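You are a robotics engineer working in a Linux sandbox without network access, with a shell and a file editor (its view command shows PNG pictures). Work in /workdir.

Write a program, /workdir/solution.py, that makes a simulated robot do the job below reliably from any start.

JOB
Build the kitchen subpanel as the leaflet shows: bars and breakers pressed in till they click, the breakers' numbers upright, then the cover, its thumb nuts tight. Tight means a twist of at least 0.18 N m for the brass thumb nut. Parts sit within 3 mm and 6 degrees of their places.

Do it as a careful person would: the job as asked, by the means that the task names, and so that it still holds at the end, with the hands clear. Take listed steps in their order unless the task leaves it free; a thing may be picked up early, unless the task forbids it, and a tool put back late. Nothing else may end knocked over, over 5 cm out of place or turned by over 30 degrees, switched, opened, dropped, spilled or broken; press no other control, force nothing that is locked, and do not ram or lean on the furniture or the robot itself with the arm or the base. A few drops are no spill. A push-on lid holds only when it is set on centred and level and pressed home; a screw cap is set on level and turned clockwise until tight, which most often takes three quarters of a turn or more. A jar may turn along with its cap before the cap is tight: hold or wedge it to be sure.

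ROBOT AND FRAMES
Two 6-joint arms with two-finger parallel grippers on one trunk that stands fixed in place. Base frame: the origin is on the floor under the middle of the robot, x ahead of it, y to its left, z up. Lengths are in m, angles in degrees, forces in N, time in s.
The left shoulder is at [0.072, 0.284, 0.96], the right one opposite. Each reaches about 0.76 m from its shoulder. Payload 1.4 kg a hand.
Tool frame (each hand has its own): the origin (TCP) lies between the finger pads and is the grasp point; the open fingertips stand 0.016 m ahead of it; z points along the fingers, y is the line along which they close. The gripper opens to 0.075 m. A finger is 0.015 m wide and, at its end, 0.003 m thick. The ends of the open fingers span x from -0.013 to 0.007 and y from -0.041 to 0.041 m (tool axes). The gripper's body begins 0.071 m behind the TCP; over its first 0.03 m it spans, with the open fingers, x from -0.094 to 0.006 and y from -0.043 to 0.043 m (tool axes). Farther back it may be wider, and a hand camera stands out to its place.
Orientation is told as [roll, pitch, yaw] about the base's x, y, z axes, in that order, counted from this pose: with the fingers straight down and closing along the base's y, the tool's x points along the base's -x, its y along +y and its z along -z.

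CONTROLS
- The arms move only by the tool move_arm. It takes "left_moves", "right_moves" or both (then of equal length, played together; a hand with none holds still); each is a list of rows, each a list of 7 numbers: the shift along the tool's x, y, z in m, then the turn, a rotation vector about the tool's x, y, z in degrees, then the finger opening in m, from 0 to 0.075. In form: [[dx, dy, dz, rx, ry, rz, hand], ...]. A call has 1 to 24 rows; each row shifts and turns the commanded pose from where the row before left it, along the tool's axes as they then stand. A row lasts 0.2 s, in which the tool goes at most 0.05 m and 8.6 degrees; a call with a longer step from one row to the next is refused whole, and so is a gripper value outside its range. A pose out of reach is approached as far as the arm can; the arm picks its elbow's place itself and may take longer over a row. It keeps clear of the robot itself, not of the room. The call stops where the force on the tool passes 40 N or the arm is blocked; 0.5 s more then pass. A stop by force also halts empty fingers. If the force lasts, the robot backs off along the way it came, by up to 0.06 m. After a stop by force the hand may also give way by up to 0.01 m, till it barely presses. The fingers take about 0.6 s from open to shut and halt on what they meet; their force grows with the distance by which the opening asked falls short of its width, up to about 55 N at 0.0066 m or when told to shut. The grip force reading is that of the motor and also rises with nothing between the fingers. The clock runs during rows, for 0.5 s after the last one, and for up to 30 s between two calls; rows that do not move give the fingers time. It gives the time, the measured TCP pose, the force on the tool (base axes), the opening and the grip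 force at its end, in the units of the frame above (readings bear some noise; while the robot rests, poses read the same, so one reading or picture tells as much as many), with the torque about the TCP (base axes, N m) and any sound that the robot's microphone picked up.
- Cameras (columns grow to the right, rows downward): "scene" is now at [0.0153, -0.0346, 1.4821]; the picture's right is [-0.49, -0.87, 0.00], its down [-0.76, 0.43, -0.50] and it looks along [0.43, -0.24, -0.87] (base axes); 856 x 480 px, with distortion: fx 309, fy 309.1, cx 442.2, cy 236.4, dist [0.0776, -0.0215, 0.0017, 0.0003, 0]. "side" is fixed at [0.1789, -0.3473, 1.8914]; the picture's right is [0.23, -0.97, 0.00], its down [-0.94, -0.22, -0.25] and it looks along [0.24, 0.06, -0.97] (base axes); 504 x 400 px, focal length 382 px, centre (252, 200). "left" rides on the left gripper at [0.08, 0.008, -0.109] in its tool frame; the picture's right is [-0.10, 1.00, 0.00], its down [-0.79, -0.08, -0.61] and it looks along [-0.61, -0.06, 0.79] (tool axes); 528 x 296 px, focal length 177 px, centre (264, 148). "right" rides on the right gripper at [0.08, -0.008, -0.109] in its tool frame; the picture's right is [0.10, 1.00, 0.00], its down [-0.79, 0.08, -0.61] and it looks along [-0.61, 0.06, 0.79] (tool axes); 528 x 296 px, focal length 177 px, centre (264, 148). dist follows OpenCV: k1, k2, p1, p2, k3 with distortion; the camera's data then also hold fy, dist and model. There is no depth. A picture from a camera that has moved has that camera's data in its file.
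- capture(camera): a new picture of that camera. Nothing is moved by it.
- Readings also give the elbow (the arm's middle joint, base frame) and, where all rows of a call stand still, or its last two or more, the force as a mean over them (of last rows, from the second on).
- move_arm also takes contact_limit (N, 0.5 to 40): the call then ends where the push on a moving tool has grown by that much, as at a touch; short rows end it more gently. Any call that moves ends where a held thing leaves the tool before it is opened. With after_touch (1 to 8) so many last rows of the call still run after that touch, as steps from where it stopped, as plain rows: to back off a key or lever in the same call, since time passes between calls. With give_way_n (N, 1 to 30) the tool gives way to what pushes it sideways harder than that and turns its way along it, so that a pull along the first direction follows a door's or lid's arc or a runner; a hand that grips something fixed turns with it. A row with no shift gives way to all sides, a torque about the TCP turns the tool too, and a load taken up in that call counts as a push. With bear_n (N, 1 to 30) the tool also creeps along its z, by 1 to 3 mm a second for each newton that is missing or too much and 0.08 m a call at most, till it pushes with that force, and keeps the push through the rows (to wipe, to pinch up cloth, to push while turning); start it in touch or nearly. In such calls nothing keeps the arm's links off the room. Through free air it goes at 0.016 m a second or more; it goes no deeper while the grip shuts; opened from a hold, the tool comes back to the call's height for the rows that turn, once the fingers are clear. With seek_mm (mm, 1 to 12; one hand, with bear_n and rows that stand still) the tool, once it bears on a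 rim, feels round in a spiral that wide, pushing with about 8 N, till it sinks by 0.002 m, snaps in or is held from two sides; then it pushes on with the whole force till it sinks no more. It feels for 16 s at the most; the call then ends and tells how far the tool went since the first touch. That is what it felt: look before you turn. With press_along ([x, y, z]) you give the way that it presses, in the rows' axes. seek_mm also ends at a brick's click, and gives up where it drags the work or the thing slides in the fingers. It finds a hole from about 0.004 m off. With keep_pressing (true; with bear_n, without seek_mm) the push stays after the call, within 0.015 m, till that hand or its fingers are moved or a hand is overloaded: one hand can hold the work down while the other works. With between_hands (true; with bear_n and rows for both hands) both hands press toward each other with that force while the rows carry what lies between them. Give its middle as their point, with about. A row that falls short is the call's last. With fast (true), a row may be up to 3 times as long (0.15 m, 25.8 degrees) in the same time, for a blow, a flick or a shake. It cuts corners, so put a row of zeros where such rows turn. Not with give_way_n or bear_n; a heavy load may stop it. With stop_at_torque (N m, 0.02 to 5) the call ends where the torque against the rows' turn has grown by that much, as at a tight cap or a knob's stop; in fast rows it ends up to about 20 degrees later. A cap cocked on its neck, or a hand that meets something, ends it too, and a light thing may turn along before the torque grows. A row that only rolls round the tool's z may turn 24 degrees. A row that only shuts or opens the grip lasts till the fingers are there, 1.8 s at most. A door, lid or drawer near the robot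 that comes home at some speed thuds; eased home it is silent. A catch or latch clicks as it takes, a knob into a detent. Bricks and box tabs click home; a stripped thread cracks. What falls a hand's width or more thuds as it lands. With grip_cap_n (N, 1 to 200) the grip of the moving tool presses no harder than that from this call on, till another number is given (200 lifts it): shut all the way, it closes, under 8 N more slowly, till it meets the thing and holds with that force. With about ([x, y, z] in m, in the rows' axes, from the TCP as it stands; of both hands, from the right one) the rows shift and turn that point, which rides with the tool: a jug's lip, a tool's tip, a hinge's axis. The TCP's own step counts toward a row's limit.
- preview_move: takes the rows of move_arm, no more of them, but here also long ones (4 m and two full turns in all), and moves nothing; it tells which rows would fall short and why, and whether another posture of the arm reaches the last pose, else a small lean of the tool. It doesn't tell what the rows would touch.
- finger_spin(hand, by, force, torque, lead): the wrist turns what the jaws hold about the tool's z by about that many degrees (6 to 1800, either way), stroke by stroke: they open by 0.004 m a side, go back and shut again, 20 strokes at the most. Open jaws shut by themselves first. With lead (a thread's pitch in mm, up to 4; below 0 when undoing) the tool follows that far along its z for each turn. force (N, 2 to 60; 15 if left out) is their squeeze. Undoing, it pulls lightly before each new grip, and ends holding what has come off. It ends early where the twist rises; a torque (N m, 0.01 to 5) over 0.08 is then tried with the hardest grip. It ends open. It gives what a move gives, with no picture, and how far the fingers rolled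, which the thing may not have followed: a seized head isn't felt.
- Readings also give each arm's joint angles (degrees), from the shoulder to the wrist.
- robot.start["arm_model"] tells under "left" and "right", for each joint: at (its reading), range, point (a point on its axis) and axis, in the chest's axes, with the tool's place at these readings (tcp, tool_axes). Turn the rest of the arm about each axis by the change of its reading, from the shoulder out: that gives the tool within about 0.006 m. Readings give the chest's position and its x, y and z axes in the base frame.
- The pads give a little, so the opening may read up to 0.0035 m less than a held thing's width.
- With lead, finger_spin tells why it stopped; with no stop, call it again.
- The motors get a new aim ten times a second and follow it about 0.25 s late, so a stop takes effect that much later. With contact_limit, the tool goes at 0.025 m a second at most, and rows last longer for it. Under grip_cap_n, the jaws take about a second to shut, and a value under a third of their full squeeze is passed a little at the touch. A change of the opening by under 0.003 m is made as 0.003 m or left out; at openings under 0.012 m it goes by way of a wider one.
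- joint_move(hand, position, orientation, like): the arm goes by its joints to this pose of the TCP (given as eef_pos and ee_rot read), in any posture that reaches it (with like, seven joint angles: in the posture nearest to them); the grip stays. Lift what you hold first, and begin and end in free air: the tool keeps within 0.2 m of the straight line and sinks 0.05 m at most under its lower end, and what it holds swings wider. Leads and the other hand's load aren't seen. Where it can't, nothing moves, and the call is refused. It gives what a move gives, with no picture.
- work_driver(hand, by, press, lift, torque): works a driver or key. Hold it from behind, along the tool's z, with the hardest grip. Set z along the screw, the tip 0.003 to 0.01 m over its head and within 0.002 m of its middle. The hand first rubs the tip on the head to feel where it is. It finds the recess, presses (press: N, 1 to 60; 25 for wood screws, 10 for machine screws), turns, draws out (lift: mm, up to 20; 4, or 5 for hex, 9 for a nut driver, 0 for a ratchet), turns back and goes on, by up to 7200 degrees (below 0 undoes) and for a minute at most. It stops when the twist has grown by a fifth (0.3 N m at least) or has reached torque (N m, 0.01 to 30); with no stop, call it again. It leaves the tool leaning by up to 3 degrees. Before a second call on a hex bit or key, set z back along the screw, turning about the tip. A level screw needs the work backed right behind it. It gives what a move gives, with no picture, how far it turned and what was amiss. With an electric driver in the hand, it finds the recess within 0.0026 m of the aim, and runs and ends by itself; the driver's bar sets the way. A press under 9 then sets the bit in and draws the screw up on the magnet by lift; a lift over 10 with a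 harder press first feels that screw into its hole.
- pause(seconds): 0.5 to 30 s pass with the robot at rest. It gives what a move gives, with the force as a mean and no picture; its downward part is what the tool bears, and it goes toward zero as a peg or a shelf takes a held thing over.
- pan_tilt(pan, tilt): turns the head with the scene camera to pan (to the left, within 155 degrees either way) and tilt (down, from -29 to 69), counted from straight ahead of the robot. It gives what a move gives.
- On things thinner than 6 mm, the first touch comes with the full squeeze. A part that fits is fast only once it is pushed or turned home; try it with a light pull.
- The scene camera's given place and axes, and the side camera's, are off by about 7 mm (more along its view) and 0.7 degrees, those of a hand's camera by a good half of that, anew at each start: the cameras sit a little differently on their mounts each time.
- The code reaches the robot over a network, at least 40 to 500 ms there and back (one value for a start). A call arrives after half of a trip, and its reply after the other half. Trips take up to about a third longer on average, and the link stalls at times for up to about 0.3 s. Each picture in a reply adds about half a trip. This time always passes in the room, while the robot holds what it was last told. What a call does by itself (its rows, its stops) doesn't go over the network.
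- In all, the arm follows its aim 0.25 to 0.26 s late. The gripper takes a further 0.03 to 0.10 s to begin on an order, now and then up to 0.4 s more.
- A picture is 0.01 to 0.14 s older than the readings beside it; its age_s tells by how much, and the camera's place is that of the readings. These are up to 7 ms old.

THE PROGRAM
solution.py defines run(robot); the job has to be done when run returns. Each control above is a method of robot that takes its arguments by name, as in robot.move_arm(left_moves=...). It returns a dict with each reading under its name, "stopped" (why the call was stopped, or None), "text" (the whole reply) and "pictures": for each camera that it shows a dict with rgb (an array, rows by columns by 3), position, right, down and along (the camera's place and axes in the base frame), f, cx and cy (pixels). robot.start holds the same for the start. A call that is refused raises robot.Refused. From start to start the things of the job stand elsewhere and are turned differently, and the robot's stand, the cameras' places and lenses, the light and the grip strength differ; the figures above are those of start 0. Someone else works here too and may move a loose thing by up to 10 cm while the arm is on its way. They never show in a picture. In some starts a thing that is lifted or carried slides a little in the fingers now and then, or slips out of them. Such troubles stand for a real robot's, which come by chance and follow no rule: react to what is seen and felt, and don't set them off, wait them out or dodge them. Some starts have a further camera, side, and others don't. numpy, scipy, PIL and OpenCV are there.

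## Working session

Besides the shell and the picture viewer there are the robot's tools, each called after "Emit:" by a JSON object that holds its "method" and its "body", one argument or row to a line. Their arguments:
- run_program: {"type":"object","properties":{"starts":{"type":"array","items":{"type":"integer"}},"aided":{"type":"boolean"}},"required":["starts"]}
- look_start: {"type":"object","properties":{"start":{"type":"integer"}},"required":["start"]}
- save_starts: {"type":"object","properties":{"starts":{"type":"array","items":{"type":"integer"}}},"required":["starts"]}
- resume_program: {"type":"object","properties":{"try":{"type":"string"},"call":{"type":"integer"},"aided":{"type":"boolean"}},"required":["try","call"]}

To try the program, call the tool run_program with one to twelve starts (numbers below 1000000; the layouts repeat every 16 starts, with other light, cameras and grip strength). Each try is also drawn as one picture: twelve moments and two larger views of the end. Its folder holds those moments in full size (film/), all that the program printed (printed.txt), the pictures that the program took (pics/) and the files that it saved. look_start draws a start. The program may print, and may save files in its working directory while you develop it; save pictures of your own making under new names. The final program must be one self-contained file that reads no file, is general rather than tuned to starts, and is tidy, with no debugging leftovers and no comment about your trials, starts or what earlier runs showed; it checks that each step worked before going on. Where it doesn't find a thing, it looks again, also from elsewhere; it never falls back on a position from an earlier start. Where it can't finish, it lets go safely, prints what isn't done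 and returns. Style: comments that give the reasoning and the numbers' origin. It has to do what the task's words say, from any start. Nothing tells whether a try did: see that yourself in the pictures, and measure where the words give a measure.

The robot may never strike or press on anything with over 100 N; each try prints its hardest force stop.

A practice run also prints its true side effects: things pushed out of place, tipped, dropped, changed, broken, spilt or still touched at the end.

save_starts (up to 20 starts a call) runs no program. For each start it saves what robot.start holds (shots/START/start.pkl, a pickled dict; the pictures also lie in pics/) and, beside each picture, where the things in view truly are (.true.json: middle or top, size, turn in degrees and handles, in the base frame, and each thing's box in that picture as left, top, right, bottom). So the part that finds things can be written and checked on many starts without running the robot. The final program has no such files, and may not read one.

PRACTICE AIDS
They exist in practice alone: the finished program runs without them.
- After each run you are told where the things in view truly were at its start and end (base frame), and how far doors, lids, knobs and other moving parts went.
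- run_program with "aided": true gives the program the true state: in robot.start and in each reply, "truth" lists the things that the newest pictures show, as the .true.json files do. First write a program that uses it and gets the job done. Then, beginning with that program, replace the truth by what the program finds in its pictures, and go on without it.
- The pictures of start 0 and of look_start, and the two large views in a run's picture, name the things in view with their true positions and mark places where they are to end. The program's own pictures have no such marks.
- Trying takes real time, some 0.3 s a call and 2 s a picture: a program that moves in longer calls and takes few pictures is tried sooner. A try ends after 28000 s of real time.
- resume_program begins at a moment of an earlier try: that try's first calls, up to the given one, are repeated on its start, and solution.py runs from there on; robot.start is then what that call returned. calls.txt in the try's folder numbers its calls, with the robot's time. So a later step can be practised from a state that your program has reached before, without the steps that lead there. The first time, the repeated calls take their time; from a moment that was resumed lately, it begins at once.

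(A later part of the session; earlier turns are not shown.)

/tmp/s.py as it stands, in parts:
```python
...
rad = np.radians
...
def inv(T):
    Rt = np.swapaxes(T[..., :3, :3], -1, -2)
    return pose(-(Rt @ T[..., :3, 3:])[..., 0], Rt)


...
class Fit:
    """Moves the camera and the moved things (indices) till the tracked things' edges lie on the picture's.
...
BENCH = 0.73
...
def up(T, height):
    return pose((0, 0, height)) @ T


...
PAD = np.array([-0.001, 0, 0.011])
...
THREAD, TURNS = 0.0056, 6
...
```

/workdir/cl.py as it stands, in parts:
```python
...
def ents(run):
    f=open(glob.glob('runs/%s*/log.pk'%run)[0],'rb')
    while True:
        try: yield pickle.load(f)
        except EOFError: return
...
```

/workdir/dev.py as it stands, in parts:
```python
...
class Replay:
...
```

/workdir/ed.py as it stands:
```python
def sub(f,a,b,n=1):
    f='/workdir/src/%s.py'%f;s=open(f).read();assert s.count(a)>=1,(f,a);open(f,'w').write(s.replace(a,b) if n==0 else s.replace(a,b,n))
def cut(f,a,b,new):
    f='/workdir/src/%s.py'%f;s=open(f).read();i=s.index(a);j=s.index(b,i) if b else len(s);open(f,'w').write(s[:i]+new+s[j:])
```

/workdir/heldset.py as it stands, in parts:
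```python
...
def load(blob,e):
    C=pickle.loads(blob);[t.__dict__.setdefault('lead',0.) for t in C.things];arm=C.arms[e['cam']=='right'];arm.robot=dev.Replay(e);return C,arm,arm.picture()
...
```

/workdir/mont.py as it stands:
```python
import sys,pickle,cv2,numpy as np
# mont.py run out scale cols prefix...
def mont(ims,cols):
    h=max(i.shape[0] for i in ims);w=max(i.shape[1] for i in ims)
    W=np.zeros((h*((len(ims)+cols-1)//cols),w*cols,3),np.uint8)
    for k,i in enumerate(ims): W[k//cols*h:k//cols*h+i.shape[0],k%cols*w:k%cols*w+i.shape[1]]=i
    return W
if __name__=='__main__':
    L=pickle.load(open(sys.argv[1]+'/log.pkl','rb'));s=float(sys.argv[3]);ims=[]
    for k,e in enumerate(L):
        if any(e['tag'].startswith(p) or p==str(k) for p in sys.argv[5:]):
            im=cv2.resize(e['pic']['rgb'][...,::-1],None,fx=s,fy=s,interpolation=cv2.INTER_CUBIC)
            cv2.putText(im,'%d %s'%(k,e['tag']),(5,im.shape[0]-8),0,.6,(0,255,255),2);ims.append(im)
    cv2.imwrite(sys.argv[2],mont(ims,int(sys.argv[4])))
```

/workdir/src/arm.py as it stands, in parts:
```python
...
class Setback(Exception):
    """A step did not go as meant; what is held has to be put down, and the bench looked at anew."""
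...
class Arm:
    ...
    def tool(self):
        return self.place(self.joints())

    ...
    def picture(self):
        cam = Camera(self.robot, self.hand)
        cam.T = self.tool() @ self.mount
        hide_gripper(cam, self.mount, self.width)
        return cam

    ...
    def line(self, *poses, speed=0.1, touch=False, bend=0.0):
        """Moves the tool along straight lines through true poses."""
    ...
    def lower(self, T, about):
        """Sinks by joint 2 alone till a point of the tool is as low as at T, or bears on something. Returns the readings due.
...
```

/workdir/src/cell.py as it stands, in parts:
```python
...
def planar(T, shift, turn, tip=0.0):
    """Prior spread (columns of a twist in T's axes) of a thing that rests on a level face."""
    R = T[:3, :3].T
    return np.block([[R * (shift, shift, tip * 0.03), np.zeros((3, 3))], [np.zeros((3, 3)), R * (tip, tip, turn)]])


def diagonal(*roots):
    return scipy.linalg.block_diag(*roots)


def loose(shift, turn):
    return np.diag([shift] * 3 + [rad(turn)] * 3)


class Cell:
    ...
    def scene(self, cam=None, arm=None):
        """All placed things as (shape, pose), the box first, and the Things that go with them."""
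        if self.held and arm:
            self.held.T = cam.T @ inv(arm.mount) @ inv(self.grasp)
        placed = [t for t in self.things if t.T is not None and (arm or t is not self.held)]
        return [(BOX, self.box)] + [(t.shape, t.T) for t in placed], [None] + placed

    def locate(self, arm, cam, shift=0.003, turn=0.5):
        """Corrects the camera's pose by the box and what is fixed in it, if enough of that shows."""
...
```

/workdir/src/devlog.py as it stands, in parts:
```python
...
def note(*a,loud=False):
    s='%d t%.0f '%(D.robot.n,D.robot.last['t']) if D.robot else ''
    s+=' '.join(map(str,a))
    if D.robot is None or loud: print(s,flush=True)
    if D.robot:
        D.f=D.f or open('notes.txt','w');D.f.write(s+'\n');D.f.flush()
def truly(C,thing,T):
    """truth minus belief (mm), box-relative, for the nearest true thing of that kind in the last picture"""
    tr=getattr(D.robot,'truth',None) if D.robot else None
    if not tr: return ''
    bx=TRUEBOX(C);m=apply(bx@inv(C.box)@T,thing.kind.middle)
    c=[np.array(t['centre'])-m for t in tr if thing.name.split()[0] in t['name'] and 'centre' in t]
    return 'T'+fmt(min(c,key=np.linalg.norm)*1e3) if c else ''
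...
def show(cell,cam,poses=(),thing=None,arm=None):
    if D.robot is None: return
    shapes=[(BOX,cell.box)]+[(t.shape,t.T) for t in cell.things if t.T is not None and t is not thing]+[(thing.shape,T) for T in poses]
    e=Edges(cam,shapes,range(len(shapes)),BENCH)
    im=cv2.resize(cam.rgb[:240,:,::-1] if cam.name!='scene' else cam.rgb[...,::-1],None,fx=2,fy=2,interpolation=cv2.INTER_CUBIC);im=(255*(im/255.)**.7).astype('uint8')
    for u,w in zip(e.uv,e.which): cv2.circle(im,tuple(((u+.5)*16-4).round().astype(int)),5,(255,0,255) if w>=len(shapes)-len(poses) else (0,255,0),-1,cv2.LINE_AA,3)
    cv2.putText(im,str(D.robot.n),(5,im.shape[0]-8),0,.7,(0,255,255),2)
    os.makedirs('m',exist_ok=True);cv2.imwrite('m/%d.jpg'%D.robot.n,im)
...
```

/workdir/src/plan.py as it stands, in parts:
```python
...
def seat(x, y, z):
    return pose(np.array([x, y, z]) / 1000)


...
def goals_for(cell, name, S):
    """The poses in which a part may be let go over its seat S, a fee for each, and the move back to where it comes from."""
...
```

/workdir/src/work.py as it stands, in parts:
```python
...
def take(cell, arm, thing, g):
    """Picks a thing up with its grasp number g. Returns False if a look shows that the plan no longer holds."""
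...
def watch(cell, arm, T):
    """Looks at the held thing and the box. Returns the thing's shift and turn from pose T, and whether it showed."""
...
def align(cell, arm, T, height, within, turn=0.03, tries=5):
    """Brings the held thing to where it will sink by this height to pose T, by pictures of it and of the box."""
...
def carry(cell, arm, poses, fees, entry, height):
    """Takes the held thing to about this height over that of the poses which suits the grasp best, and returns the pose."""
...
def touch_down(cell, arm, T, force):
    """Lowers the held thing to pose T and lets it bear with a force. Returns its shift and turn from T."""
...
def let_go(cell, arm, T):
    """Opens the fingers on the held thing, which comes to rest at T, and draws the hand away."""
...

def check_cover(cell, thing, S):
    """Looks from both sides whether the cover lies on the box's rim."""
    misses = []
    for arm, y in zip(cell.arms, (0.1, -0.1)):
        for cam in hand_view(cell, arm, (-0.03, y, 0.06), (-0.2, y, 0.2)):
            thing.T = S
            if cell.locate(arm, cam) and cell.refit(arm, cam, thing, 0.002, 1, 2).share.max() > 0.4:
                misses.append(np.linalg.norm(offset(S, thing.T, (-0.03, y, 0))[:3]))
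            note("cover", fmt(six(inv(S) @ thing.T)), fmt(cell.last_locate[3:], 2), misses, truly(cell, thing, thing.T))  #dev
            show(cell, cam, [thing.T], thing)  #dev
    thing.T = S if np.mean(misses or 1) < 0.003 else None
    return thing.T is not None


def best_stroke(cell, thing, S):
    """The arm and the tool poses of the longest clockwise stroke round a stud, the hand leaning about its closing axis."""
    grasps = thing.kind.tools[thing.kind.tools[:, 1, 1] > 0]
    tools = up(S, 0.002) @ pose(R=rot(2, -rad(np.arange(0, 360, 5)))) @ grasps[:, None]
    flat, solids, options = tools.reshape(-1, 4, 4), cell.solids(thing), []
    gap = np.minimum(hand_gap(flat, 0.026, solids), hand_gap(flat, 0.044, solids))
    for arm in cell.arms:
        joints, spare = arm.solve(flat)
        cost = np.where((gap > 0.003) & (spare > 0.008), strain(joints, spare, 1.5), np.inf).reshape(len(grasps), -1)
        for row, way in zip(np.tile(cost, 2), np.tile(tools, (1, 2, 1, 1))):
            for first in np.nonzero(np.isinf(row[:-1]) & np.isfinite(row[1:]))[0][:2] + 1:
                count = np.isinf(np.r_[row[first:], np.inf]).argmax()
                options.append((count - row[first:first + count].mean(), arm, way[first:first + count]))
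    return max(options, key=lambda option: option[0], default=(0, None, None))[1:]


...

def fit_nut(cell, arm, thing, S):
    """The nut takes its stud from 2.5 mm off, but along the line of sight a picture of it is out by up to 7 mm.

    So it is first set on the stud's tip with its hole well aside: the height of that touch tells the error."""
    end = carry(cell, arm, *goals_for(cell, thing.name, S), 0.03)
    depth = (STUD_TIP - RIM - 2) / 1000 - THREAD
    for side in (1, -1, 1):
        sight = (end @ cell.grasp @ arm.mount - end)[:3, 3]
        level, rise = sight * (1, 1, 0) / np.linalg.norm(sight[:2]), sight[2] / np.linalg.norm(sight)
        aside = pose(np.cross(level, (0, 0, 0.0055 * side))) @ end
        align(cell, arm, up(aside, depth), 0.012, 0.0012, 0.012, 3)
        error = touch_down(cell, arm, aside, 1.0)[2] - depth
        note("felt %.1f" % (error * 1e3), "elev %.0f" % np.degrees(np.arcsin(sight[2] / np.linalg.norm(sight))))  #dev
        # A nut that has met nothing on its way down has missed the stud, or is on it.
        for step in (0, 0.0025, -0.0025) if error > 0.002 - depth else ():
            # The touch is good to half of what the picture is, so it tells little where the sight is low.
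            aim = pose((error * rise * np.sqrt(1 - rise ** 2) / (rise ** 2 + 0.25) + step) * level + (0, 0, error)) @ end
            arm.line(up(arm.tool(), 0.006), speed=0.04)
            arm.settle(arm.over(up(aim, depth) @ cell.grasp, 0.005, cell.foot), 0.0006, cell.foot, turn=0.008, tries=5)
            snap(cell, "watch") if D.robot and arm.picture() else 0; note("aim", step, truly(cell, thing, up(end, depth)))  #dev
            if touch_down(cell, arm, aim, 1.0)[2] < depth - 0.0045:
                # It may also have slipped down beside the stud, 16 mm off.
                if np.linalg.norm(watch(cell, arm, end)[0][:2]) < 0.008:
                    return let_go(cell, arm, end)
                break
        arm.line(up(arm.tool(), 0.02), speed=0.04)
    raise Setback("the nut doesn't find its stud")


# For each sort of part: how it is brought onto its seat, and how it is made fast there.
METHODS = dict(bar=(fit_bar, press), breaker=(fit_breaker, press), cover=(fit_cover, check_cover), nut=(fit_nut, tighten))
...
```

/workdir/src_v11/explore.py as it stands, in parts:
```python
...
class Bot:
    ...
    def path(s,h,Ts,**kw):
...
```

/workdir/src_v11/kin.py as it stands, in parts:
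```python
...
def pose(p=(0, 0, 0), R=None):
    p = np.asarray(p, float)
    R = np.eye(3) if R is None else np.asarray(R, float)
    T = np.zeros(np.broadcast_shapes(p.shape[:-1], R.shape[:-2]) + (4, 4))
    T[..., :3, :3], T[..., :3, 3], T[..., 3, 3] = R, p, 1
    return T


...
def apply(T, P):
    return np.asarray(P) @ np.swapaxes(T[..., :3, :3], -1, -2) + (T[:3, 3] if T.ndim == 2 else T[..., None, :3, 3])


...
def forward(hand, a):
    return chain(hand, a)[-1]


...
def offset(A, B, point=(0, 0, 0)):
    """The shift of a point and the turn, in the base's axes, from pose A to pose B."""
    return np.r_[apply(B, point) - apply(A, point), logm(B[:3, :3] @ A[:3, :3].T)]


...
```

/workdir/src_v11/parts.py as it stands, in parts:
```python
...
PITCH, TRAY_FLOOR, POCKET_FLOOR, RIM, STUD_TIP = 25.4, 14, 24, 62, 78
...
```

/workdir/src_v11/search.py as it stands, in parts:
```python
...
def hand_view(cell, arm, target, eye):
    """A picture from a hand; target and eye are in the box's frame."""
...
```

```bash
cd /workdir && sed -n 1,210p src/search.py; sed -n 255,300p src/search.py
```

```text
from cell import *

BENCH_TOP = [block("bench", (1000 * BENCH_FRONT, 215), (-660, 600), (-1, 0))]
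# The cartons are masked with 15 mm to spare: a yellow one's edge would pass for brass.
CLUTTER = FURNISHINGS + [(FURNISHINGS[-1][0] - 0.015, FURNISHINGS[-1][1] + 0.015)]
FAR = 9.0


def head_picture(cell, pan):
    for arm in cell.arms:
        cell.park(arm)
    cell.robot.pan_tilt(pan=float(pan), tilt=52)
    cam = Camera(cell.robot, "scene")
    for arm in cell.arms:
        joints = chain(arm.hand, arm.joints())
        links = np.concatenate([np.linspace(a[:3, 3], b[:3, 3], 5) for a, b in zip(joints, joints[1:])])
        cover_up(cam.hidden, cam, [([block("body", 60, 60, 60)], pose(p)) for p in links])
    return cam


def find_box(cell):
    """Finds the box by its copper and its edges. Its pose as the head camera gives it anchors all that follows."""
    look, rng = Look(BOX, "copper"), np.random.default_rng(0)
    for pan in (-5, -30, 20, -15, 10):
        cam = head_picture(cell, pan)
        P = cam.on_plane(np.stack(np.meshgrid(np.arange(cam.w), np.arange(cam.h)), -1), BENCH)
        cam.free = FAR * (1 - cam.hidden) * (np.abs(P[..., 0] - 0.58) < 0.33) * (np.abs(P[..., 1]) < 0.75)
        # Wherever the robot stands, the strip 0.4 to 0.64 m ahead of it is mostly bare bench.
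        weigh_colours(cam, bench_colour(cam.image[(np.abs(P[..., 0] - 0.52) < 0.12) & (np.abs(P[..., 1]) < 0.9)]))
        seeds = look.seeds([cam], [np.eye(4)], 12000, rng)
        seeds = seeds[seeds[:, 0, 0] > 0.85]
        if len(seeds):
            rough = look.climb([cam], seeds, rng)[0][0]
            root = diagonal(np.zeros((6, 0)), np.diag([0.008, 0.008, 0.004, 0.003, 0.003, 0.04]))
            fit = max((Fit(cam, [(BOX, pose(shift) @ rough)], [0], [0], root, BENCH)
                       for shift in ((0, 0, 0), (0, 0.012, 0), (0, -0.012, 0), (-0.008, 0, 0))), key=lambda f: f.share[0])
            if fit.share[0] > 0.45:
                T = fit.things[0][1]
                cell.box = pose((*T[:2, 3], BENCH), rot(2, logm(T[:3, :3])[2]))
                cam.T = cell.box @ inv(T) @ cam.T
                return cam
    return None


def head_view(cell, turn):
    """A picture from the head, turned by so many degrees from the box, with the camera's pose corrected by the box."""
    cam = head_picture(cell, np.degrees(np.arctan2(cell.box[1, 3], cell.box[0, 3])) + turn)
    shapes, things = cell.scene()
    Fit(cam, shapes, [k for k, t in enumerate(things) if t is None or t.home], [], loose(0.005, 0.5), BENCH)
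    return cam


def hand_view(cell, arm, target, eye):
    """A picture from a hand; target and eye are in the box's frame."""
    joints = cell.viewpoint(arm, apply(cell.box, target), apply(cell.box, eye))
    if joints is None:
        return []
    cell.travel(arm, joints)
    cam = arm.picture()
    cell.locate(arm, cam)
    return [cam]


def claim(cell, cam, *without):
    """Frees those pixels of a picture for the search that show bench top, or parts other than those known."""
    first = cam.bench is None
    if first:
        cam.bench = cover_up(np.zeros_like(cam.hidden), cam, [(BENCH_TOP, cell.box)]) * (1 - cam.hidden)
        cam.bench *= 1 - cover_up(np.zeros_like(cam.hidden), cam, [(CLUTTER + [block("steel", 103, 153, (0, RIM))], cell.box)])
    known = [([(lo - 0.002, hi + 0.002) for lo, hi, *_ in t.kind.blocks], t.T) for t in cell.things if t.T is not None and t not in without and t is not cell.held]
    cam.free, cam.explained = FAR * cam.bench * (1 - cover_up(np.zeros_like(cam.hidden), cam, known)), np.zeros_like(cam.hidden)
    if first:
        # A picture with little bench in it goes by the last one of its camera that had enough.
        if np.count_nonzero(cam.free) > 6000:
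            cell.bench_colours[cam.name] = bench_colour(cam.image[cam.free > 0])
        weigh_colours(cam, cell.bench_colours.get(cam.name, COLOURS[0, 0]))


def explain(cam, shapes, v, u):
    """For these pixels: the depth of the scene of known things, and the odds of the paint that it has there."""
    depth, paint, up, _ = cast(cam.T[:3, 3], cam.rays(np.c_[u, v]), shapes, BENCH)
    # Bench in deep shade looks like a side of it.
    return depth, np.maximum(cam.odds[v, u, 2 * paint + (up < 0.5)], np.where(paint == 0, cam.odds[v, u, 1], -100)) / 100


def claim_all(cell, cam, thing):
    """Frees for the search also what lies in or on the box and the known things."""
    claim(cell, cam, thing)
    shapes = [s for s, t in zip(*cell.scene()) if t is not thing]
    empty = np.zeros_like(cam.hidden)
    mask = cover_up(empty.copy(), cam, [(BENCH_TOP, cell.box)]) * (1 - cover_up(empty, cam, [(CLUTTER, cell.box)])) * (1 - cam.hidden)
    for v, u in np.array_split(np.array(np.nonzero(mask)), 24, 1):
        depth, odds = explain(cam, shapes, v, u)
        cam.free[v, u], cam.explained[v, u] = depth + 0.002, np.maximum(odds, 0)
    # The known things' outlines are uncertain by a pixel.
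    cam.explained = cv2.dilate(cam.explained, np.ones((2, 2)))


def detect(cell, cams, thing, near=None, within=0.15, askew=False):
    """The best-supported poses for a thing, the best first: resting on the bench, or with askew tilted and up to 8 cm higher."""
    look, rests, rng = look_of(thing.name), thing.kind.rests, np.random.default_rng(0)
    for cam in cams:
        (claim_all if askew else claim)(cell, cam, thing)
    if askew:
        tilts = Rotation.from_rotvec(rng.normal(size=(3000, 3)) * rng.uniform(0, 0.5, (3000, 1))).as_matrix()
        rests = pose(rng.uniform(0, 0.08, (3000, 1)) * (0, 0, 1), tilts) @ rng.choice(rests, 3000)
    seeds = look.seeds(cams, rests, 15000 if askew else 3000, rng)
    if near is not None:
        seeds = seeds[np.linalg.norm(apply(seeds, look.middle[None])[:, 0] - near, axis=1) < within]
    # No thing stands inside another: its core, 8 mm in from each face, has to be clear of them all.
    core = look.middle + np.maximum(thing.kind.size / 2 - 0.008, 0) * (np.indices((3, 3, 3)).reshape(3, -1).T - 1)
    seeds = seeds[clearance(apply(seeds, core), np.zeros(len(core)), cell.solids(thing)[1:]) > -0.008 * askew]
    if near is None:
        for name, middle in cell.phantoms:
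            seeds = seeds[(name != thing.name) | (np.linalg.norm(apply(seeds, look.middle[None])[:, 0] - middle, axis=1) > 0.025)]
    if not len(seeds):
        return []
    poses, scores, agreements = look.climb(cams, seeds, rng)
    for keep in (24, 6) if askew else ():
        seeds = np.concatenate([poses, seeds])
        poses, scores, agreements = look.climb(cams, seeds, rng, keep, (0, 0, 0))
    return list(poses[(agreements > (0.1 if askew else 0.2)) & (scores > 0.6 * scores[0])])


def weigh_poses(cell, arm, cam, thing, poses):
    """Draws the scene pixel by pixel with the thing at each pose.

    Returns per pose: by how much it beats the scene without the thing, per pixel of it, and the number of those pixels."""
    mask = cover_up(np.zeros_like(cam.hidden), cam, [([(thing.shape.low, thing.shape.high)], T) for T in poses]) * (1 - cam.hidden)
    step = int(mask.sum() / 4000) + 1
    v, u = np.argwhere(mask)[::step].T
    behind, without = explain(cam, [s for s, t in zip(*cell.scene(cam, arm)) if t is not thing], v, u)
    rows = []
    for T in poses:
        dist, paint, up, which = cast(cam.T[:3, 3], cam.rays(np.c_[u, v]), [(thing.shape, T)], BENCH)
        front = (which == 0) & (dist < behind)
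        rows.append((step * (cam.odds[v, u, 2 * paint + (up < 0.5)] / 100 - without)[front].sum(), step * front.sum()))
    return np.array(rows, float).T


def judge(cell, arm, cam, thing, poses, shift=0.004, turn=4):
    """Fits a thing's edges to a picture from each of the poses.

    Returns the fitted poses, their merits, and whether the picture bears each out by both colours and edges."""
    old, found, shares = thing.T, [], np.zeros(len(poses))
    for k, thing.T in enumerate(poses):
        shares[k] = cell.refit(arm, cam, thing, shift, turn, 0 if thing.resting else turn + 1).share.max()
        found.append(thing.T)
    thing.T = old
    gains, areas = weigh_poses(cell, arm, cam, thing, found)
    cell.last_judge = gains / (areas + 1), areas, shares  #dev
    return np.array(found), gains / (areas.max() + 1) + shares, (areas > 150) & (shares > 0.3) & (gains / (areas + 1) + 2 * shares > 1.1)


def lookalikes(thing, poses, cam):
    """The poses and those that colours hardly tell from them: a breaker with its ends swapped, a lying bar rolled over."""
    kind, eye, found = thing.kind, cam.T[:3, 3], list(poses)
    for T in poses:
        if "breaker" in thing.name:
            found.append(T @ pose(R=rot(2, np.pi)))
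        elif "bar" in thing.name and kind.resting(T) and kind.rest(T) < 3:
            # Each shows its upper face at the same place in the picture.
            ray = apply(T, kind.middle) * (1, 1, 2) - (0, 0, BENCH) - eye
            for rest in kind.rests[:3]:
                top = eye + ray * (BENCH + 2 * apply(rest, kind.middle)[2] - eye[2]) / ray[2]
                found.append(pose((*top[:2], BENCH), rot(2, np.arctan2(-T[0, 1], T[1, 1]))) @ rest)
    found, distinct = np.array(found), []
    middles = apply(found, kind.middle[None])[:, 0]
    for k, T in enumerate(found):
        if not (kind.alike(found[distinct], T) & (np.linalg.norm(middles[distinct] - middles[k], axis=1) < 0.004)).any():
            distinct.append(k)
    return found[distinct]


def decide(thing, poses, merits):
    """The number of the best pose. One view may not show which way a thing lies, so what earlier ones showed counts too."""
    merits = merits + (0 if thing.T is None else thing.lead * thing.kind.alike(poses, thing.T))
    best = merits.argmax()
    thing.lead = min(merits[best] - merits[~thing.kind.alike(poses, poses[best])].max(initial=-9), 0.1 if thing.T is None else 0.25)
    return best


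def examine(cell, arm, cam, thing, reach=0.02):
    """Sets a thing's pose by a close picture, seeking it within this reach. Returns whether it is there."""
    claim(cell, cam, thing)
    poses = lookalikes(thing, [thing.T] + detect(cell, [cam], thing, thing.middle, reach)[:4], cam)
    poses, merits, borne = judge(cell, arm, cam, thing, poses)
    k = decide(thing, poses, merits)
    note("examine", thing.name, *[fmt(v, 2) for v in cell.last_judge[::2]], fmt(cell.last_judge[1][k], 0), k, borne[k], fmt(six(inv(thing.T) @ poses[k]), 0), "lead %.2f" % thing.lead)  #dev
    show(cell, cam, [poses[k]], thing)  #dev
    thing.T = poses[k] if borne[k] else thing.T
    return borne[k]


def confirm(cell, cams, thing, poses):
    """The best of the poses at the first place where one of the three pictures that show most of it bears that out; or None."""
    while poses:
        middles = apply(np.array(poses), thing.kind.middle[None])[:, 0]
        near = np.linalg.norm(middles - middles[0], axis=1) < 0.03
        shown = np.array([look_of(thing.name).score([cam], poses[0][None])[1][0] for cam in cams])
        rivals = lookalikes(thing, np.array(poses)[near], cams[shown.argmax()])
        verdicts = [judge(cell, None, cams[k], thing, rivals) for k in np.argsort(-shown)[:3] if shown[k]]
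        best = decide(thing, rivals, sum((merits for _, merits, _ in verdicts), np.zeros(len(rivals))))
        for found, _, borne in verdicts:
            if borne[best]:
                return found[best]
        poses = list(np.array(poses)[~near])
    return None


    """Pictures of the whole bench, in sets, each from other places than the one before."""
    left, right = cell.arms
    for shift in (0, 0.06, -0.05):
        cams = [head_view(cell, -18 + 250 * shift)]
        for arm, spots in ((left, ((0.14, 0.05), (-0.17, 0))), (right, ((0.14, -0.1), (0.08, -0.33), (-0.12, -0.42), (-0.16, -0.2)))):
            for x, y in spots:
                cams += hand_view(cell, arm, (x, y + shift, 0), (x - 0.03, y + 2 * shift, 0.26))
        yield cams


def find_missing(cell, cams, guess=False):
    """Looks in the pictures for each thing whose pose isn't known. One that has strayed may also lie askew or in the box.

    With guess, the likeliest pose will do where the pictures bear none out."""
    for thing in cell.things:
        if thing.T is None:
            poses = detect(cell, cams, thing)[:4]
            T = confirm(cell, cams, thing, poses)
            if T is None and thing.strayed:
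                askew = detect(cell, cams, thing, askew=True)[:4]
                T, poses = confirm(cell, cams, thing, askew), poses + askew
            if thing.strayed or T is None: note("find", thing.name, T is not None, len(poses), fmt(six(inv(cell.box) @ (poses[0] if T is None else T)), 0) if poses else "")  #dev
            thing.T = poses[0] if T is None and guess and poses else T
            for cam in cams[-1:] if thing.strayed and thing.T is not None else (): show(cell, cam, [thing.T], thing)  #dev
    return all(thing.T is not None for thing in cell.things)


def survey(cell, cams=()):
    """Looks over the bench till all things are found."""
    cams = list(cams)
    for k, more in enumerate(survey_views(cell)):
        cams = cams[-12:] + more
        if find_missing(cell, cams, k > 0):
            break


def look_again(cell, arm, thing, centre):
    """Finds a thing that is not where it was: first from above that place, then over the whole bench."""
    thing.T, thing.strayed, cams, (x, y, _) = None, True, [], apply(inv(cell.box), centre)
    for dx, dy in ((-0.03, 0), (-0.08, 0.1), (-0.08, -0.1)):
        cams += hand_view(cell, arm, (x, y, 0), (x + dx, y + dy, 0.27))
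    find_missing(cell, cams)
    if thing.T is None:
        survey(cell, cams)
```

```bash
cd /workdir && cat > e50.py <<'E'
from ed import *
cut('work','def check_cover(','def best_stroke(','''def check_cover(cell, thing, S):
    """Looks from both sides whether the cover lies on the box's rim."""
    thing.T, misses = S, []
    for arm, y in zip(cell.arms, (0.1, -0.1)):
        for cam in hand_view(cell, arm, (-0.03, y, 0.06), (-0.2, y, 0.2)):
            # The cover hides most of the box, so it is fitted together with the camera.
            shapes, things = cell.scene(cam, arm)
            k, tracked = things.index(thing), [n for n, t in enumerate(things) if t in (None, thing) or t.home]
            fit = Fit(cam, shapes, tracked, [k], diagonal(loose(0.003, 0.5), planar(S, 0.002, rad(1), rad(2))), BENCH)
            if fit.share[k] > 0.4:
                misses.append(np.linalg.norm(offset(S, fit.things[k][1], (-0.03, y, 0))[:3]))
            note("cover", fmt(six(inv(S) @ fit.things[k][1])), fmt(fit.share[[0, k]], 2), fmt(np.array(misses) * 1e3), truly(cell, thing, S))  #dev
            show(cell, cam, [fit.things[k][1]], thing)  #dev
    # Its holes' play makes up to 2 mm of that; on a stud's tip it would be 16 mm high.
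    thing.T = S if np.mean(misses or 1) < 0.004 else None
    return thing.T is not None


''')
cut('work','def fit_nut(','# For each sort of part','''def fit_nut(cell, arm, thing, S):
    """The nut takes its stud from 2.5 mm off, but along the line of sight a picture of it is out by up to 6 mm.

    So it is first set on the stud's tip with its hole well aside, and then at one spot after another till it sinks lower."""
    end = carry(cell, arm, *goals_for(cell, thing.name, S), 0.03)
    depth, sight = (STUD_TIP - RIM - 2) / 1000 - THREAD, (end @ cell.grasp @ arm.mount - end)[:3, 3]
    along, steep = sight * (1, 1, 0) / np.linalg.norm(sight[:2]), sight[2] ** 2 / (sight @ sight)
    tip, error = -np.inf, 0.0
    for spot in ((0, 5), (0, 0), (2, 0), (-2, 0), (1, -2), (1, 2), (4.5, 0), (-4, 0), (0, 0)):
        aim = pose(np.array(spot) / 1000 @ (along, np.cross(along, (0, 0, 1))) + (0, 0, error)) @ end
        align(cell, arm, up(aim, depth), 0.008, 0.001, 0.01, 3)
        felt = touch_down(cell, arm, aim, 1.0)[2] - depth
        # Two touches are compared by the joints alone, since each picture shifts the heights a little.
        height = apply(forward(arm.hand, arm.read), PAD)[2]
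        note("felt", spot, "%.1f %.1f" % (felt * 1e3, (height - tip) * 1e3), "elev %.0f" % np.degrees(np.arcsin(steep ** .5)))  #dev
        if height > tip:
            tip, error = height, np.clip(error + felt, -0.004, 0.003) * steep
        # One that is lower may also have slipped down beside the stud, 11 mm off or more.
        elif height < tip - 0.0045 and np.linalg.norm(watch(cell, arm, end)[0][:2]) < 0.007:
            return let_go(cell, arm, end)
        arm.line(up(arm.tool(), 0.008 + tip - height), speed=0.04)
    raise Setback("the nut doesn't find its stud")


''')
E
python e50.py; cat dev.py | head -60; cat cl.py | head -30; grep -h "cover \[" runs/042_start{53,59,62}/notes.txt | cut -c1-150
```

```text
import sys,pickle,time
sys.path.insert(0,'/workdir/src')
from parts import *
from mont import mont
np.set_printoptions(precision=4,suppress=True,linewidth=170)
def load(run): return pickle.load(open(f'/workdir/runs/{run}/log.pkl','rb'))
def camof(e,grow=7):
    c=Camera(e['pic']);h=e['cam']
    if h in('left','right'):
        hide_gripper(c,mount(h),e['last'][h+'_gripper_width']);c.hidden=cv2.dilate(c.hidden,np.ones((grow,grow)))
    return c
def draw(c,e,s=2,crop=None,miss=None,g=.65,label=''):
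    l,t,r,b=crop or (0,0,c.w,c.h)
    im=cv2.resize(c.rgb[t:b,l:r,::-1],None,fx=s,fy=s,interpolation=cv2.INTER_CUBIC);im=(255*(im/255.)**g).astype('uint8')
    for i,u in enumerate(e.uv if e is not None else []):
        col=(0,255,0) if miss is None or miss[i] else (255,0,255)
        cv2.circle(im,tuple(((u-(l,t)+.5)*s*8-4).round().astype(int)),6,col,-1,cv2.LINE_AA,3)
    cv2.putText(im,label,(5,im.shape[0]-8),0,.6,(0,255,255),2)
    return im
def good(f): return (np.abs(f.miss)<1)&(f.weight>.15)
def refine(make,G,views,fixed=(),rounds=4,step=.003,prior=2.,reach=2.5,others=None):
    """views: list of [cam,T] ; make(G)->blocks ; adjusts params and camera poses"""
    keys=[k for k in G if k not in fixed];G=dict(G)
    for it in range(rounds):
        B=make(G);S=Shape(B,step);d=[]
        for k in keys:
            B2=make({**G,k:G[k]+.01});d.append((np.array([b[0] for b in B2])-S.lo,np.array([b[1] for b in B2])-S.hi))
        H=np.eye(len(keys))/prior**2;g=np.zeros(len(keys));sh=[]
        for c,T in views:
            f=Fit(c,[(S,T)],[0],[],np.diag([.002]*3+[.01]*3),T[2,3]-.2 if others else .73,wide=False)
            if f.count<30: continue
            e=Edges(c,[(S,T)],[0],T[2,3]-.2 if others else .73);J=e.slopes([0]);off,cl=e.peaks(reach if it<rounds-2 else 1.5)
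            u=(e.P-S.lo[e.owner])/(S.hi-S.lo)[e.owner]
            Jp=np.stack([((a[e.owner]*(1-u)+b[e.owner]*u)*J[:,6:9]).sum(1)/.01 for a,b in d],1)
            w=cl/(1+(off/(1.5 if it<rounds-2 else .7))**2);Jc=J[:,:6]
            M=np.linalg.inv(Jc.T@(Jc*w[:,None])+np.eye(6)*1e2);X=Jp.T@(Jc*w[:,None])
            H+=Jp.T@(Jp*w[:,None])-X@M@X.T;g+=Jp.T@(w*off)-X@M@(Jc.T@(w*off));sh.append(f.share[0])
        dx=np.linalg.solve(H,g)
        for k,v in zip(keys,dx): G[k]=round(G[k]+float(v),2)
    print(np.mean(sh),G);print({k:round(float(s),2) for k,s in zip(keys,np.sqrt(np.diag(np.linalg.inv(H)))) if s>.15})
    return G
import glob
def runof(start,k=-1): return sorted(glob.glob(f'/workdir/runs/*_start{start}'))[k]
def tape(run):
    out=[];f=open((run if run[0]=='/' else sorted(glob.glob(f'/workdir/runs/{run}*'))[0])+'/log.pk','rb')
    while True:
        try: out.append(pickle.load(f))
        except Exception: return out
class Replay:
    def __init__(s,e): s.e=e
    def capture(s,camera): return dict(pictures={camera:s.e['pic']})
def relook(run,cellno,n,T=None):
    """cell, arm and located camera for picture n of a run"""
    import work
    C=pickle.load(open(sorted(glob.glob(f'/workdir/runs/{run}*'))[0]+f'/c/{cellno}.cell','rb'))
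    e=[e for e in (T or tape(run)) if e['call']=='capture' and e['n']==n][0];arm=C.arms[e['cam']=='right']
    arm.robot=Replay(e);arm.take(e['last']);arm.fix=np.eye(4);cam=arm.picture();C.locate(arm,cam,.005,1)
    return C,arm,cam
import sys,glob,pickle
import numpy as np
def ents(run):
    f=open(glob.glob('runs/%s*/log.pk'%run)[0],'rb')
    while True:
        try: yield pickle.load(f)
        except EOFError: return
if __name__=='__main__':
  run,a,b=sys.argv[1],int(sys.argv[2]),int(sys.argv[3])
  for e in ents(run):
    if a<=e['n']<=b:
        if e['call']=='move_arm':
            h='left' if 'left_moves' in e['kw'] else 'right';r=e['r'];M=np.array(e['kw'][h+'_moves'])
            print(e['n'],h[0],len(M),{k:v for k,v in e['kw'].items() if 'moves' not in k} or '',(np.array(r[h+'_eef_pos'])*1e3).round().astype(int).tolist(),np.round(r[h+'_ee_rot']).astype(int).tolist(),'w%.1f/%.0f g%.0f'%(r[h+'_gripper_width']*1e3,M[-1,6]*1e3,r[h+'_gripper_force']),'F',np.round(r[h+'_ft_force']).astype(int).tolist(),r.get('heard') or '',(r['stopped'] or '')[11:70])
        else: print(e['n'],e['call'],e.get('cam',''))
    if e['n']>b: break
1060 t1976 examine cover [1.70 1.53 1.70] [0.94 0.70 0.94] [22995] 0 True [-1 0 0 0 0 -0] lead 0.25
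1104 t2051 cover [0.2 -1.0 0.8 0.1 0.4 0.1] [0.63 0.80] [np.float64(0.0016084211654036307)] T[0.7 -1.0 -0.6]
1107 t2061 cover [0.5 -1.4 0.4 0.0 0.3 -0.0] [0.69 0.84] [np.float64(0.0016084211654036307), np.float64(0.0015725656121043513)] T[0.5 -0.6 -0.2]
2002 t3455 examine cover [1.66 1.67] [0.88 0.88] [22320] 0 True [2 -1 0 0 0 0] lead 0.25
2038 t3503 cover [-1.2 -0.3 0.9 0.2 -0.3 -0.1] [0.66 0.84] [np.float64(0.0015172896191385861)] T[1.3 -0.6 -0.6]
2041 t3513 cover [-1.1 -0.6 1.0 -0.0 0.0 -0.4] [0.40 0.68] [np.float64(0.0015172896191385861), np.float64(0.002174916514491748)] T[1.1 -0.4 -0.8]
1372 t2287 examine cover [1.51 1.51] [0.91 0.90] [23013] 0 True [1 1 0 0 0 0] lead 0.25
1416 t2352 cover [0.9 -0.9 0.9 0.1 0.2 0.1] [0.62 0.81] [np.float64(0.001662834671289374)] T[0.1 -1.0 -0.6]
1419 t2362 cover [1.1 -1.3 0.5 0.0 0.1 0.0] [0.74 0.87] [np.float64(0.001662834671289374), np.float64(0.0018837986268360476)] T[-0.1 -0.6 -0.3]
```

```bash
cd /workdir && cat > tcov.py <<'E'
from heldset import *
import work
from cl import ents
def run(r,ns):
    E={e['n']:e for e in ents(r) if e.get('cam')}
    cells=sorted(int(os.path.basename(f)[:-5]) for f in glob.glob('runs/%s/c/*.cell'%r))
    C=pickle.load(open('runs/%s/c/%d.cell'%(r,max(c for c in cells if c<ns[0])),'rb'));it=iter(ns)
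    def hv(cell,arm,a,b):
        e=E[next(it)];arm.robot=dev.Replay(e);arm.take(e['last']);arm.fix=np.eye(4);cam=arm.picture();cell.locate(arm,cam);return [cam]
    work.hand_view=hv
    t=[t for t in C.things if t.name=='cover'][0]
    print(r,work.check_cover(C,t,C.box@seat(0,0,RIM)))
for r,ns in (('044_start94',(113,116)),('044_start78',(84,87)),('044_start78',(98,101)),('044_start110',(107,110)),('042_start53',(1104,1107)),('042_start59',(2038,2041)),('042_start62',(1416,1419))): run(r,ns)
E
python tcov.py; python nn.py 044_start78 165 300 'saved|travel' | cut -c1-170 | head -50
```

```text
cover [-0.5 0.5 -1.5 0.3 0.1 0.2] [0.42 0.86] [1.4] 
cover [1.2 -1.7 0.4 -0.1 0.2 -0.1] [0.34 0.90] [1.4 2.1] 
044_start94 True
cover [-1.1 -0.8 0.1 0.1 -0.3 -0.0] [0.39 0.92] [1.4] 
cover [0.4 -0.9 0.6 0.1 0.0 -0.3] [0.41 0.92] [1.4 0.8] 
044_start78 True
cover [0.7 -0.3 0.5 -0.0 0.2 -0.1] [0.45 0.93] [1.0] 
cover [0.8 -0.3 0.3 0.0 0.2 -0.1] [0.44 0.93] [1.0 0.8] 
044_start78 True
cover [1.3 -0.2 -0.0 0.1 0.3 0.1] [0.42 0.94] [1.2] 
cover [1.4 0.2 0.1 0.1 0.1 0.0] [0.42 0.94] [1.2 1.5] 
044_start110 True
cover [0.2 -1.0 0.8 0.1 0.4 0.1] [0.68 0.80] [1.6] 
cover [0.4 -1.5 0.5 0.0 0.4 -0.1] [0.71 0.93] [1.6 1.6] 
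042_start53 True
cover [-0.9 -0.4 0.7 0.1 0.0 -0.2] [0.55 0.86] [1.1] 
cover [-0.7 -0.5 0.9 0.0 0.1 -0.3] [0.32 0.76] [1.1 1.5] 
042_start59 True
cover [0.9 -0.9 0.8 0.1 0.2 0.1] [0.65 0.93] [1.7] 
cover [1.0 -1.4 0.6 0.0 0.1 0.0] [0.77 0.95] [1.7 1.9] 
042_start62 True
169 down [-1.7 -0.4 6.0 -0.9 1.7 0.9] [-3.6 -0.1 3.8 -0.8 2.2 0.9] [-3.7 -0.0 3.5 -0.8 2.2 0.9]
170 watch [-3.3 1.1 3.8 -0.7 2.5 1.1] held 0.88 [-0.8 -0.0 -0.7 -0.0 0.1 0.0]  1022 0.57 T[2.9 -1.3 0.1]
175 nut height [-0.1 0.2 5.3] 0.71 154 0.82 T[0.0 -0.0 5.5]
178 stroke 25 False w 24.6 f 21 tz 0.08 [7.6 -1.0 5.3 -0.7 0.5 -0.3] None
182 stroke 25 False w 24.9 f 22 tz 0.10 [3.1 -0.1 2.9 -0.4 0.5 -0.3] None
186 stroke 25 False w 24.9 f 22 tz 0.07 [0.4 -0.3 0.8 -0.6 0.2 -0.2] None
190 stroke 25 False w 24.9 f 20 tz 0.07 [1.1 -0.1 0.8 -0.1 0.2 -0.6] None
194 stroke 25 False w 24.6 f 20 tz 0.11 [-10.1 5.1 -2.9 -1.0 -1.0 0.7] None
198 stroke 25 False w 24.4 f 21 tz 0.10 [-1.8 0.2 2.5 -0.3 -0.0 -0.3] None
202 stroke 25 False w 24.9 f 21 tz 0.09 [4.7 -0.4 6.0 -0.2 0.4 -0.2] None
206 stroke 25 False w 25.2 f 21 tz 0.06 [-2.3 2.3 0.1 -0.6 -0.4 0.6] None
210 stroke 25 False w 25.2 f 21 tz 0.13 [0.9 1.9 4.0 -0.7 0.1 0.4] None
214 stroke 25 False w 24.6 f 23 tz 0.07 [4.2 -0.7 5.3 -0.3 0.3 0.0] None
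218 stroke 25 False w 24.6 f 22 tz 0.09 [5.5 -0.2 5.5 0.0 0.6 -0.2] None
222 stroke 25 False w 24.9 f 21 tz 0.11 [7.4 -0.4 6.4 -0.3 0.9 -0.3] None
226 stroke 25 False w 24.9 f 21 tz 0.12 [-1.6 2.1 1.4 -0.1 -0.1 -0.1] None
230 stroke 25 False w 24.9 f 20 tz 0.08 [-3.1 1.0 1.2 -0.3 -0.5 0.2] None
234 stroke 25 False w 24.9 f 22 tz 0.13 [6.7 -1.0 4.7 -0.3 0.7 -0.3] None
238 stroke 25 False w 24.4 f 21 tz 0.13 [2.2 -0.2 3.1 -0.2 0.7 -0.6] None
242 stroke 25 False w 24.6 f 22 tz 0.11 [-2.0 1.7 1.0 -0.3 -0.2 -0.1] None
246 stroke 25 False w 25.2 f 20 tz 0.09 [5.4 -0.8 5.5 -0.3 0.6 -0.4] None
250 stroke 25 False w 25.2 f 22 tz 0.07 [2.4 -0.6 4.7 -0.3 0.6 -0.5] None
254 stroke 25 False w 24.9 f 22 tz 0.10 [-3.6 2.9 0.1 -0.5 -0.3 0.2] None
258 stroke 25 False w 24.4 f 22 tz 0.07 [2.3 -0.4 3.0 -0.2 0.4 -0.2] None
262 stroke 25 False w 24.6 f 21 tz 0.08 [-1.2 0.6 2.2 0.0 -0.5 -0.1] None
266 stroke 25 False w 24.9 f 21 tz 0.11 [3.6 -0.2 7.0 -0.0 0.3 -0.3] None
270 stroke 25 False w 25.2 f 20 tz 0.07 [3.5 0.3 5.4 -0.2 0.7 -0.3] None
274 stroke 25 False w 24.9 f 21 tz 0.07 [0.8 -0.2 4.5 -0.5 0.1 -0.4] None
278 stroke 25 True w 24.6 f 21 tz -0.08 [2.0 -4.7 4.1 -15.2 0.3 -15.9] None
282 stroke 200 True w 24.4 f 57 tz -0.09 [4.2 -3.2 3.3 -17.6 -0.2 -17.3] None
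284 turned 2190 True
287 nut height [-0.0 0.1 0.1] 0.64 145 0.83 T[0.0 -0.0 0.5]
287 next thumb nut 11.0 0.0
287 plan thumb nut U[426 139]-ry45/45-U
291 examine thumb nut [1.30 1.30] [0.79 0.79] [493] 1 True [0 1 0 0 0 -63] lead 0.25
291 close located 548 0.83 [1.0 -2.7 -1.2] [-0.1 0.1 0.0]
295 gripped [1.0 -0.7 1.4 0.1 0.1 -0.0] w 24.4 of 26.0, open 46 [0 0 20]
296 carry to 1 9.7
298 watch [5.0 3.5 27.5 1.6 -1.3 0.2] held 0.86 [0.2 0.0 -0.0 0.1 -0.4 -0.1]  1072 0.61 T[-0.8 -0.3 0.4]
```

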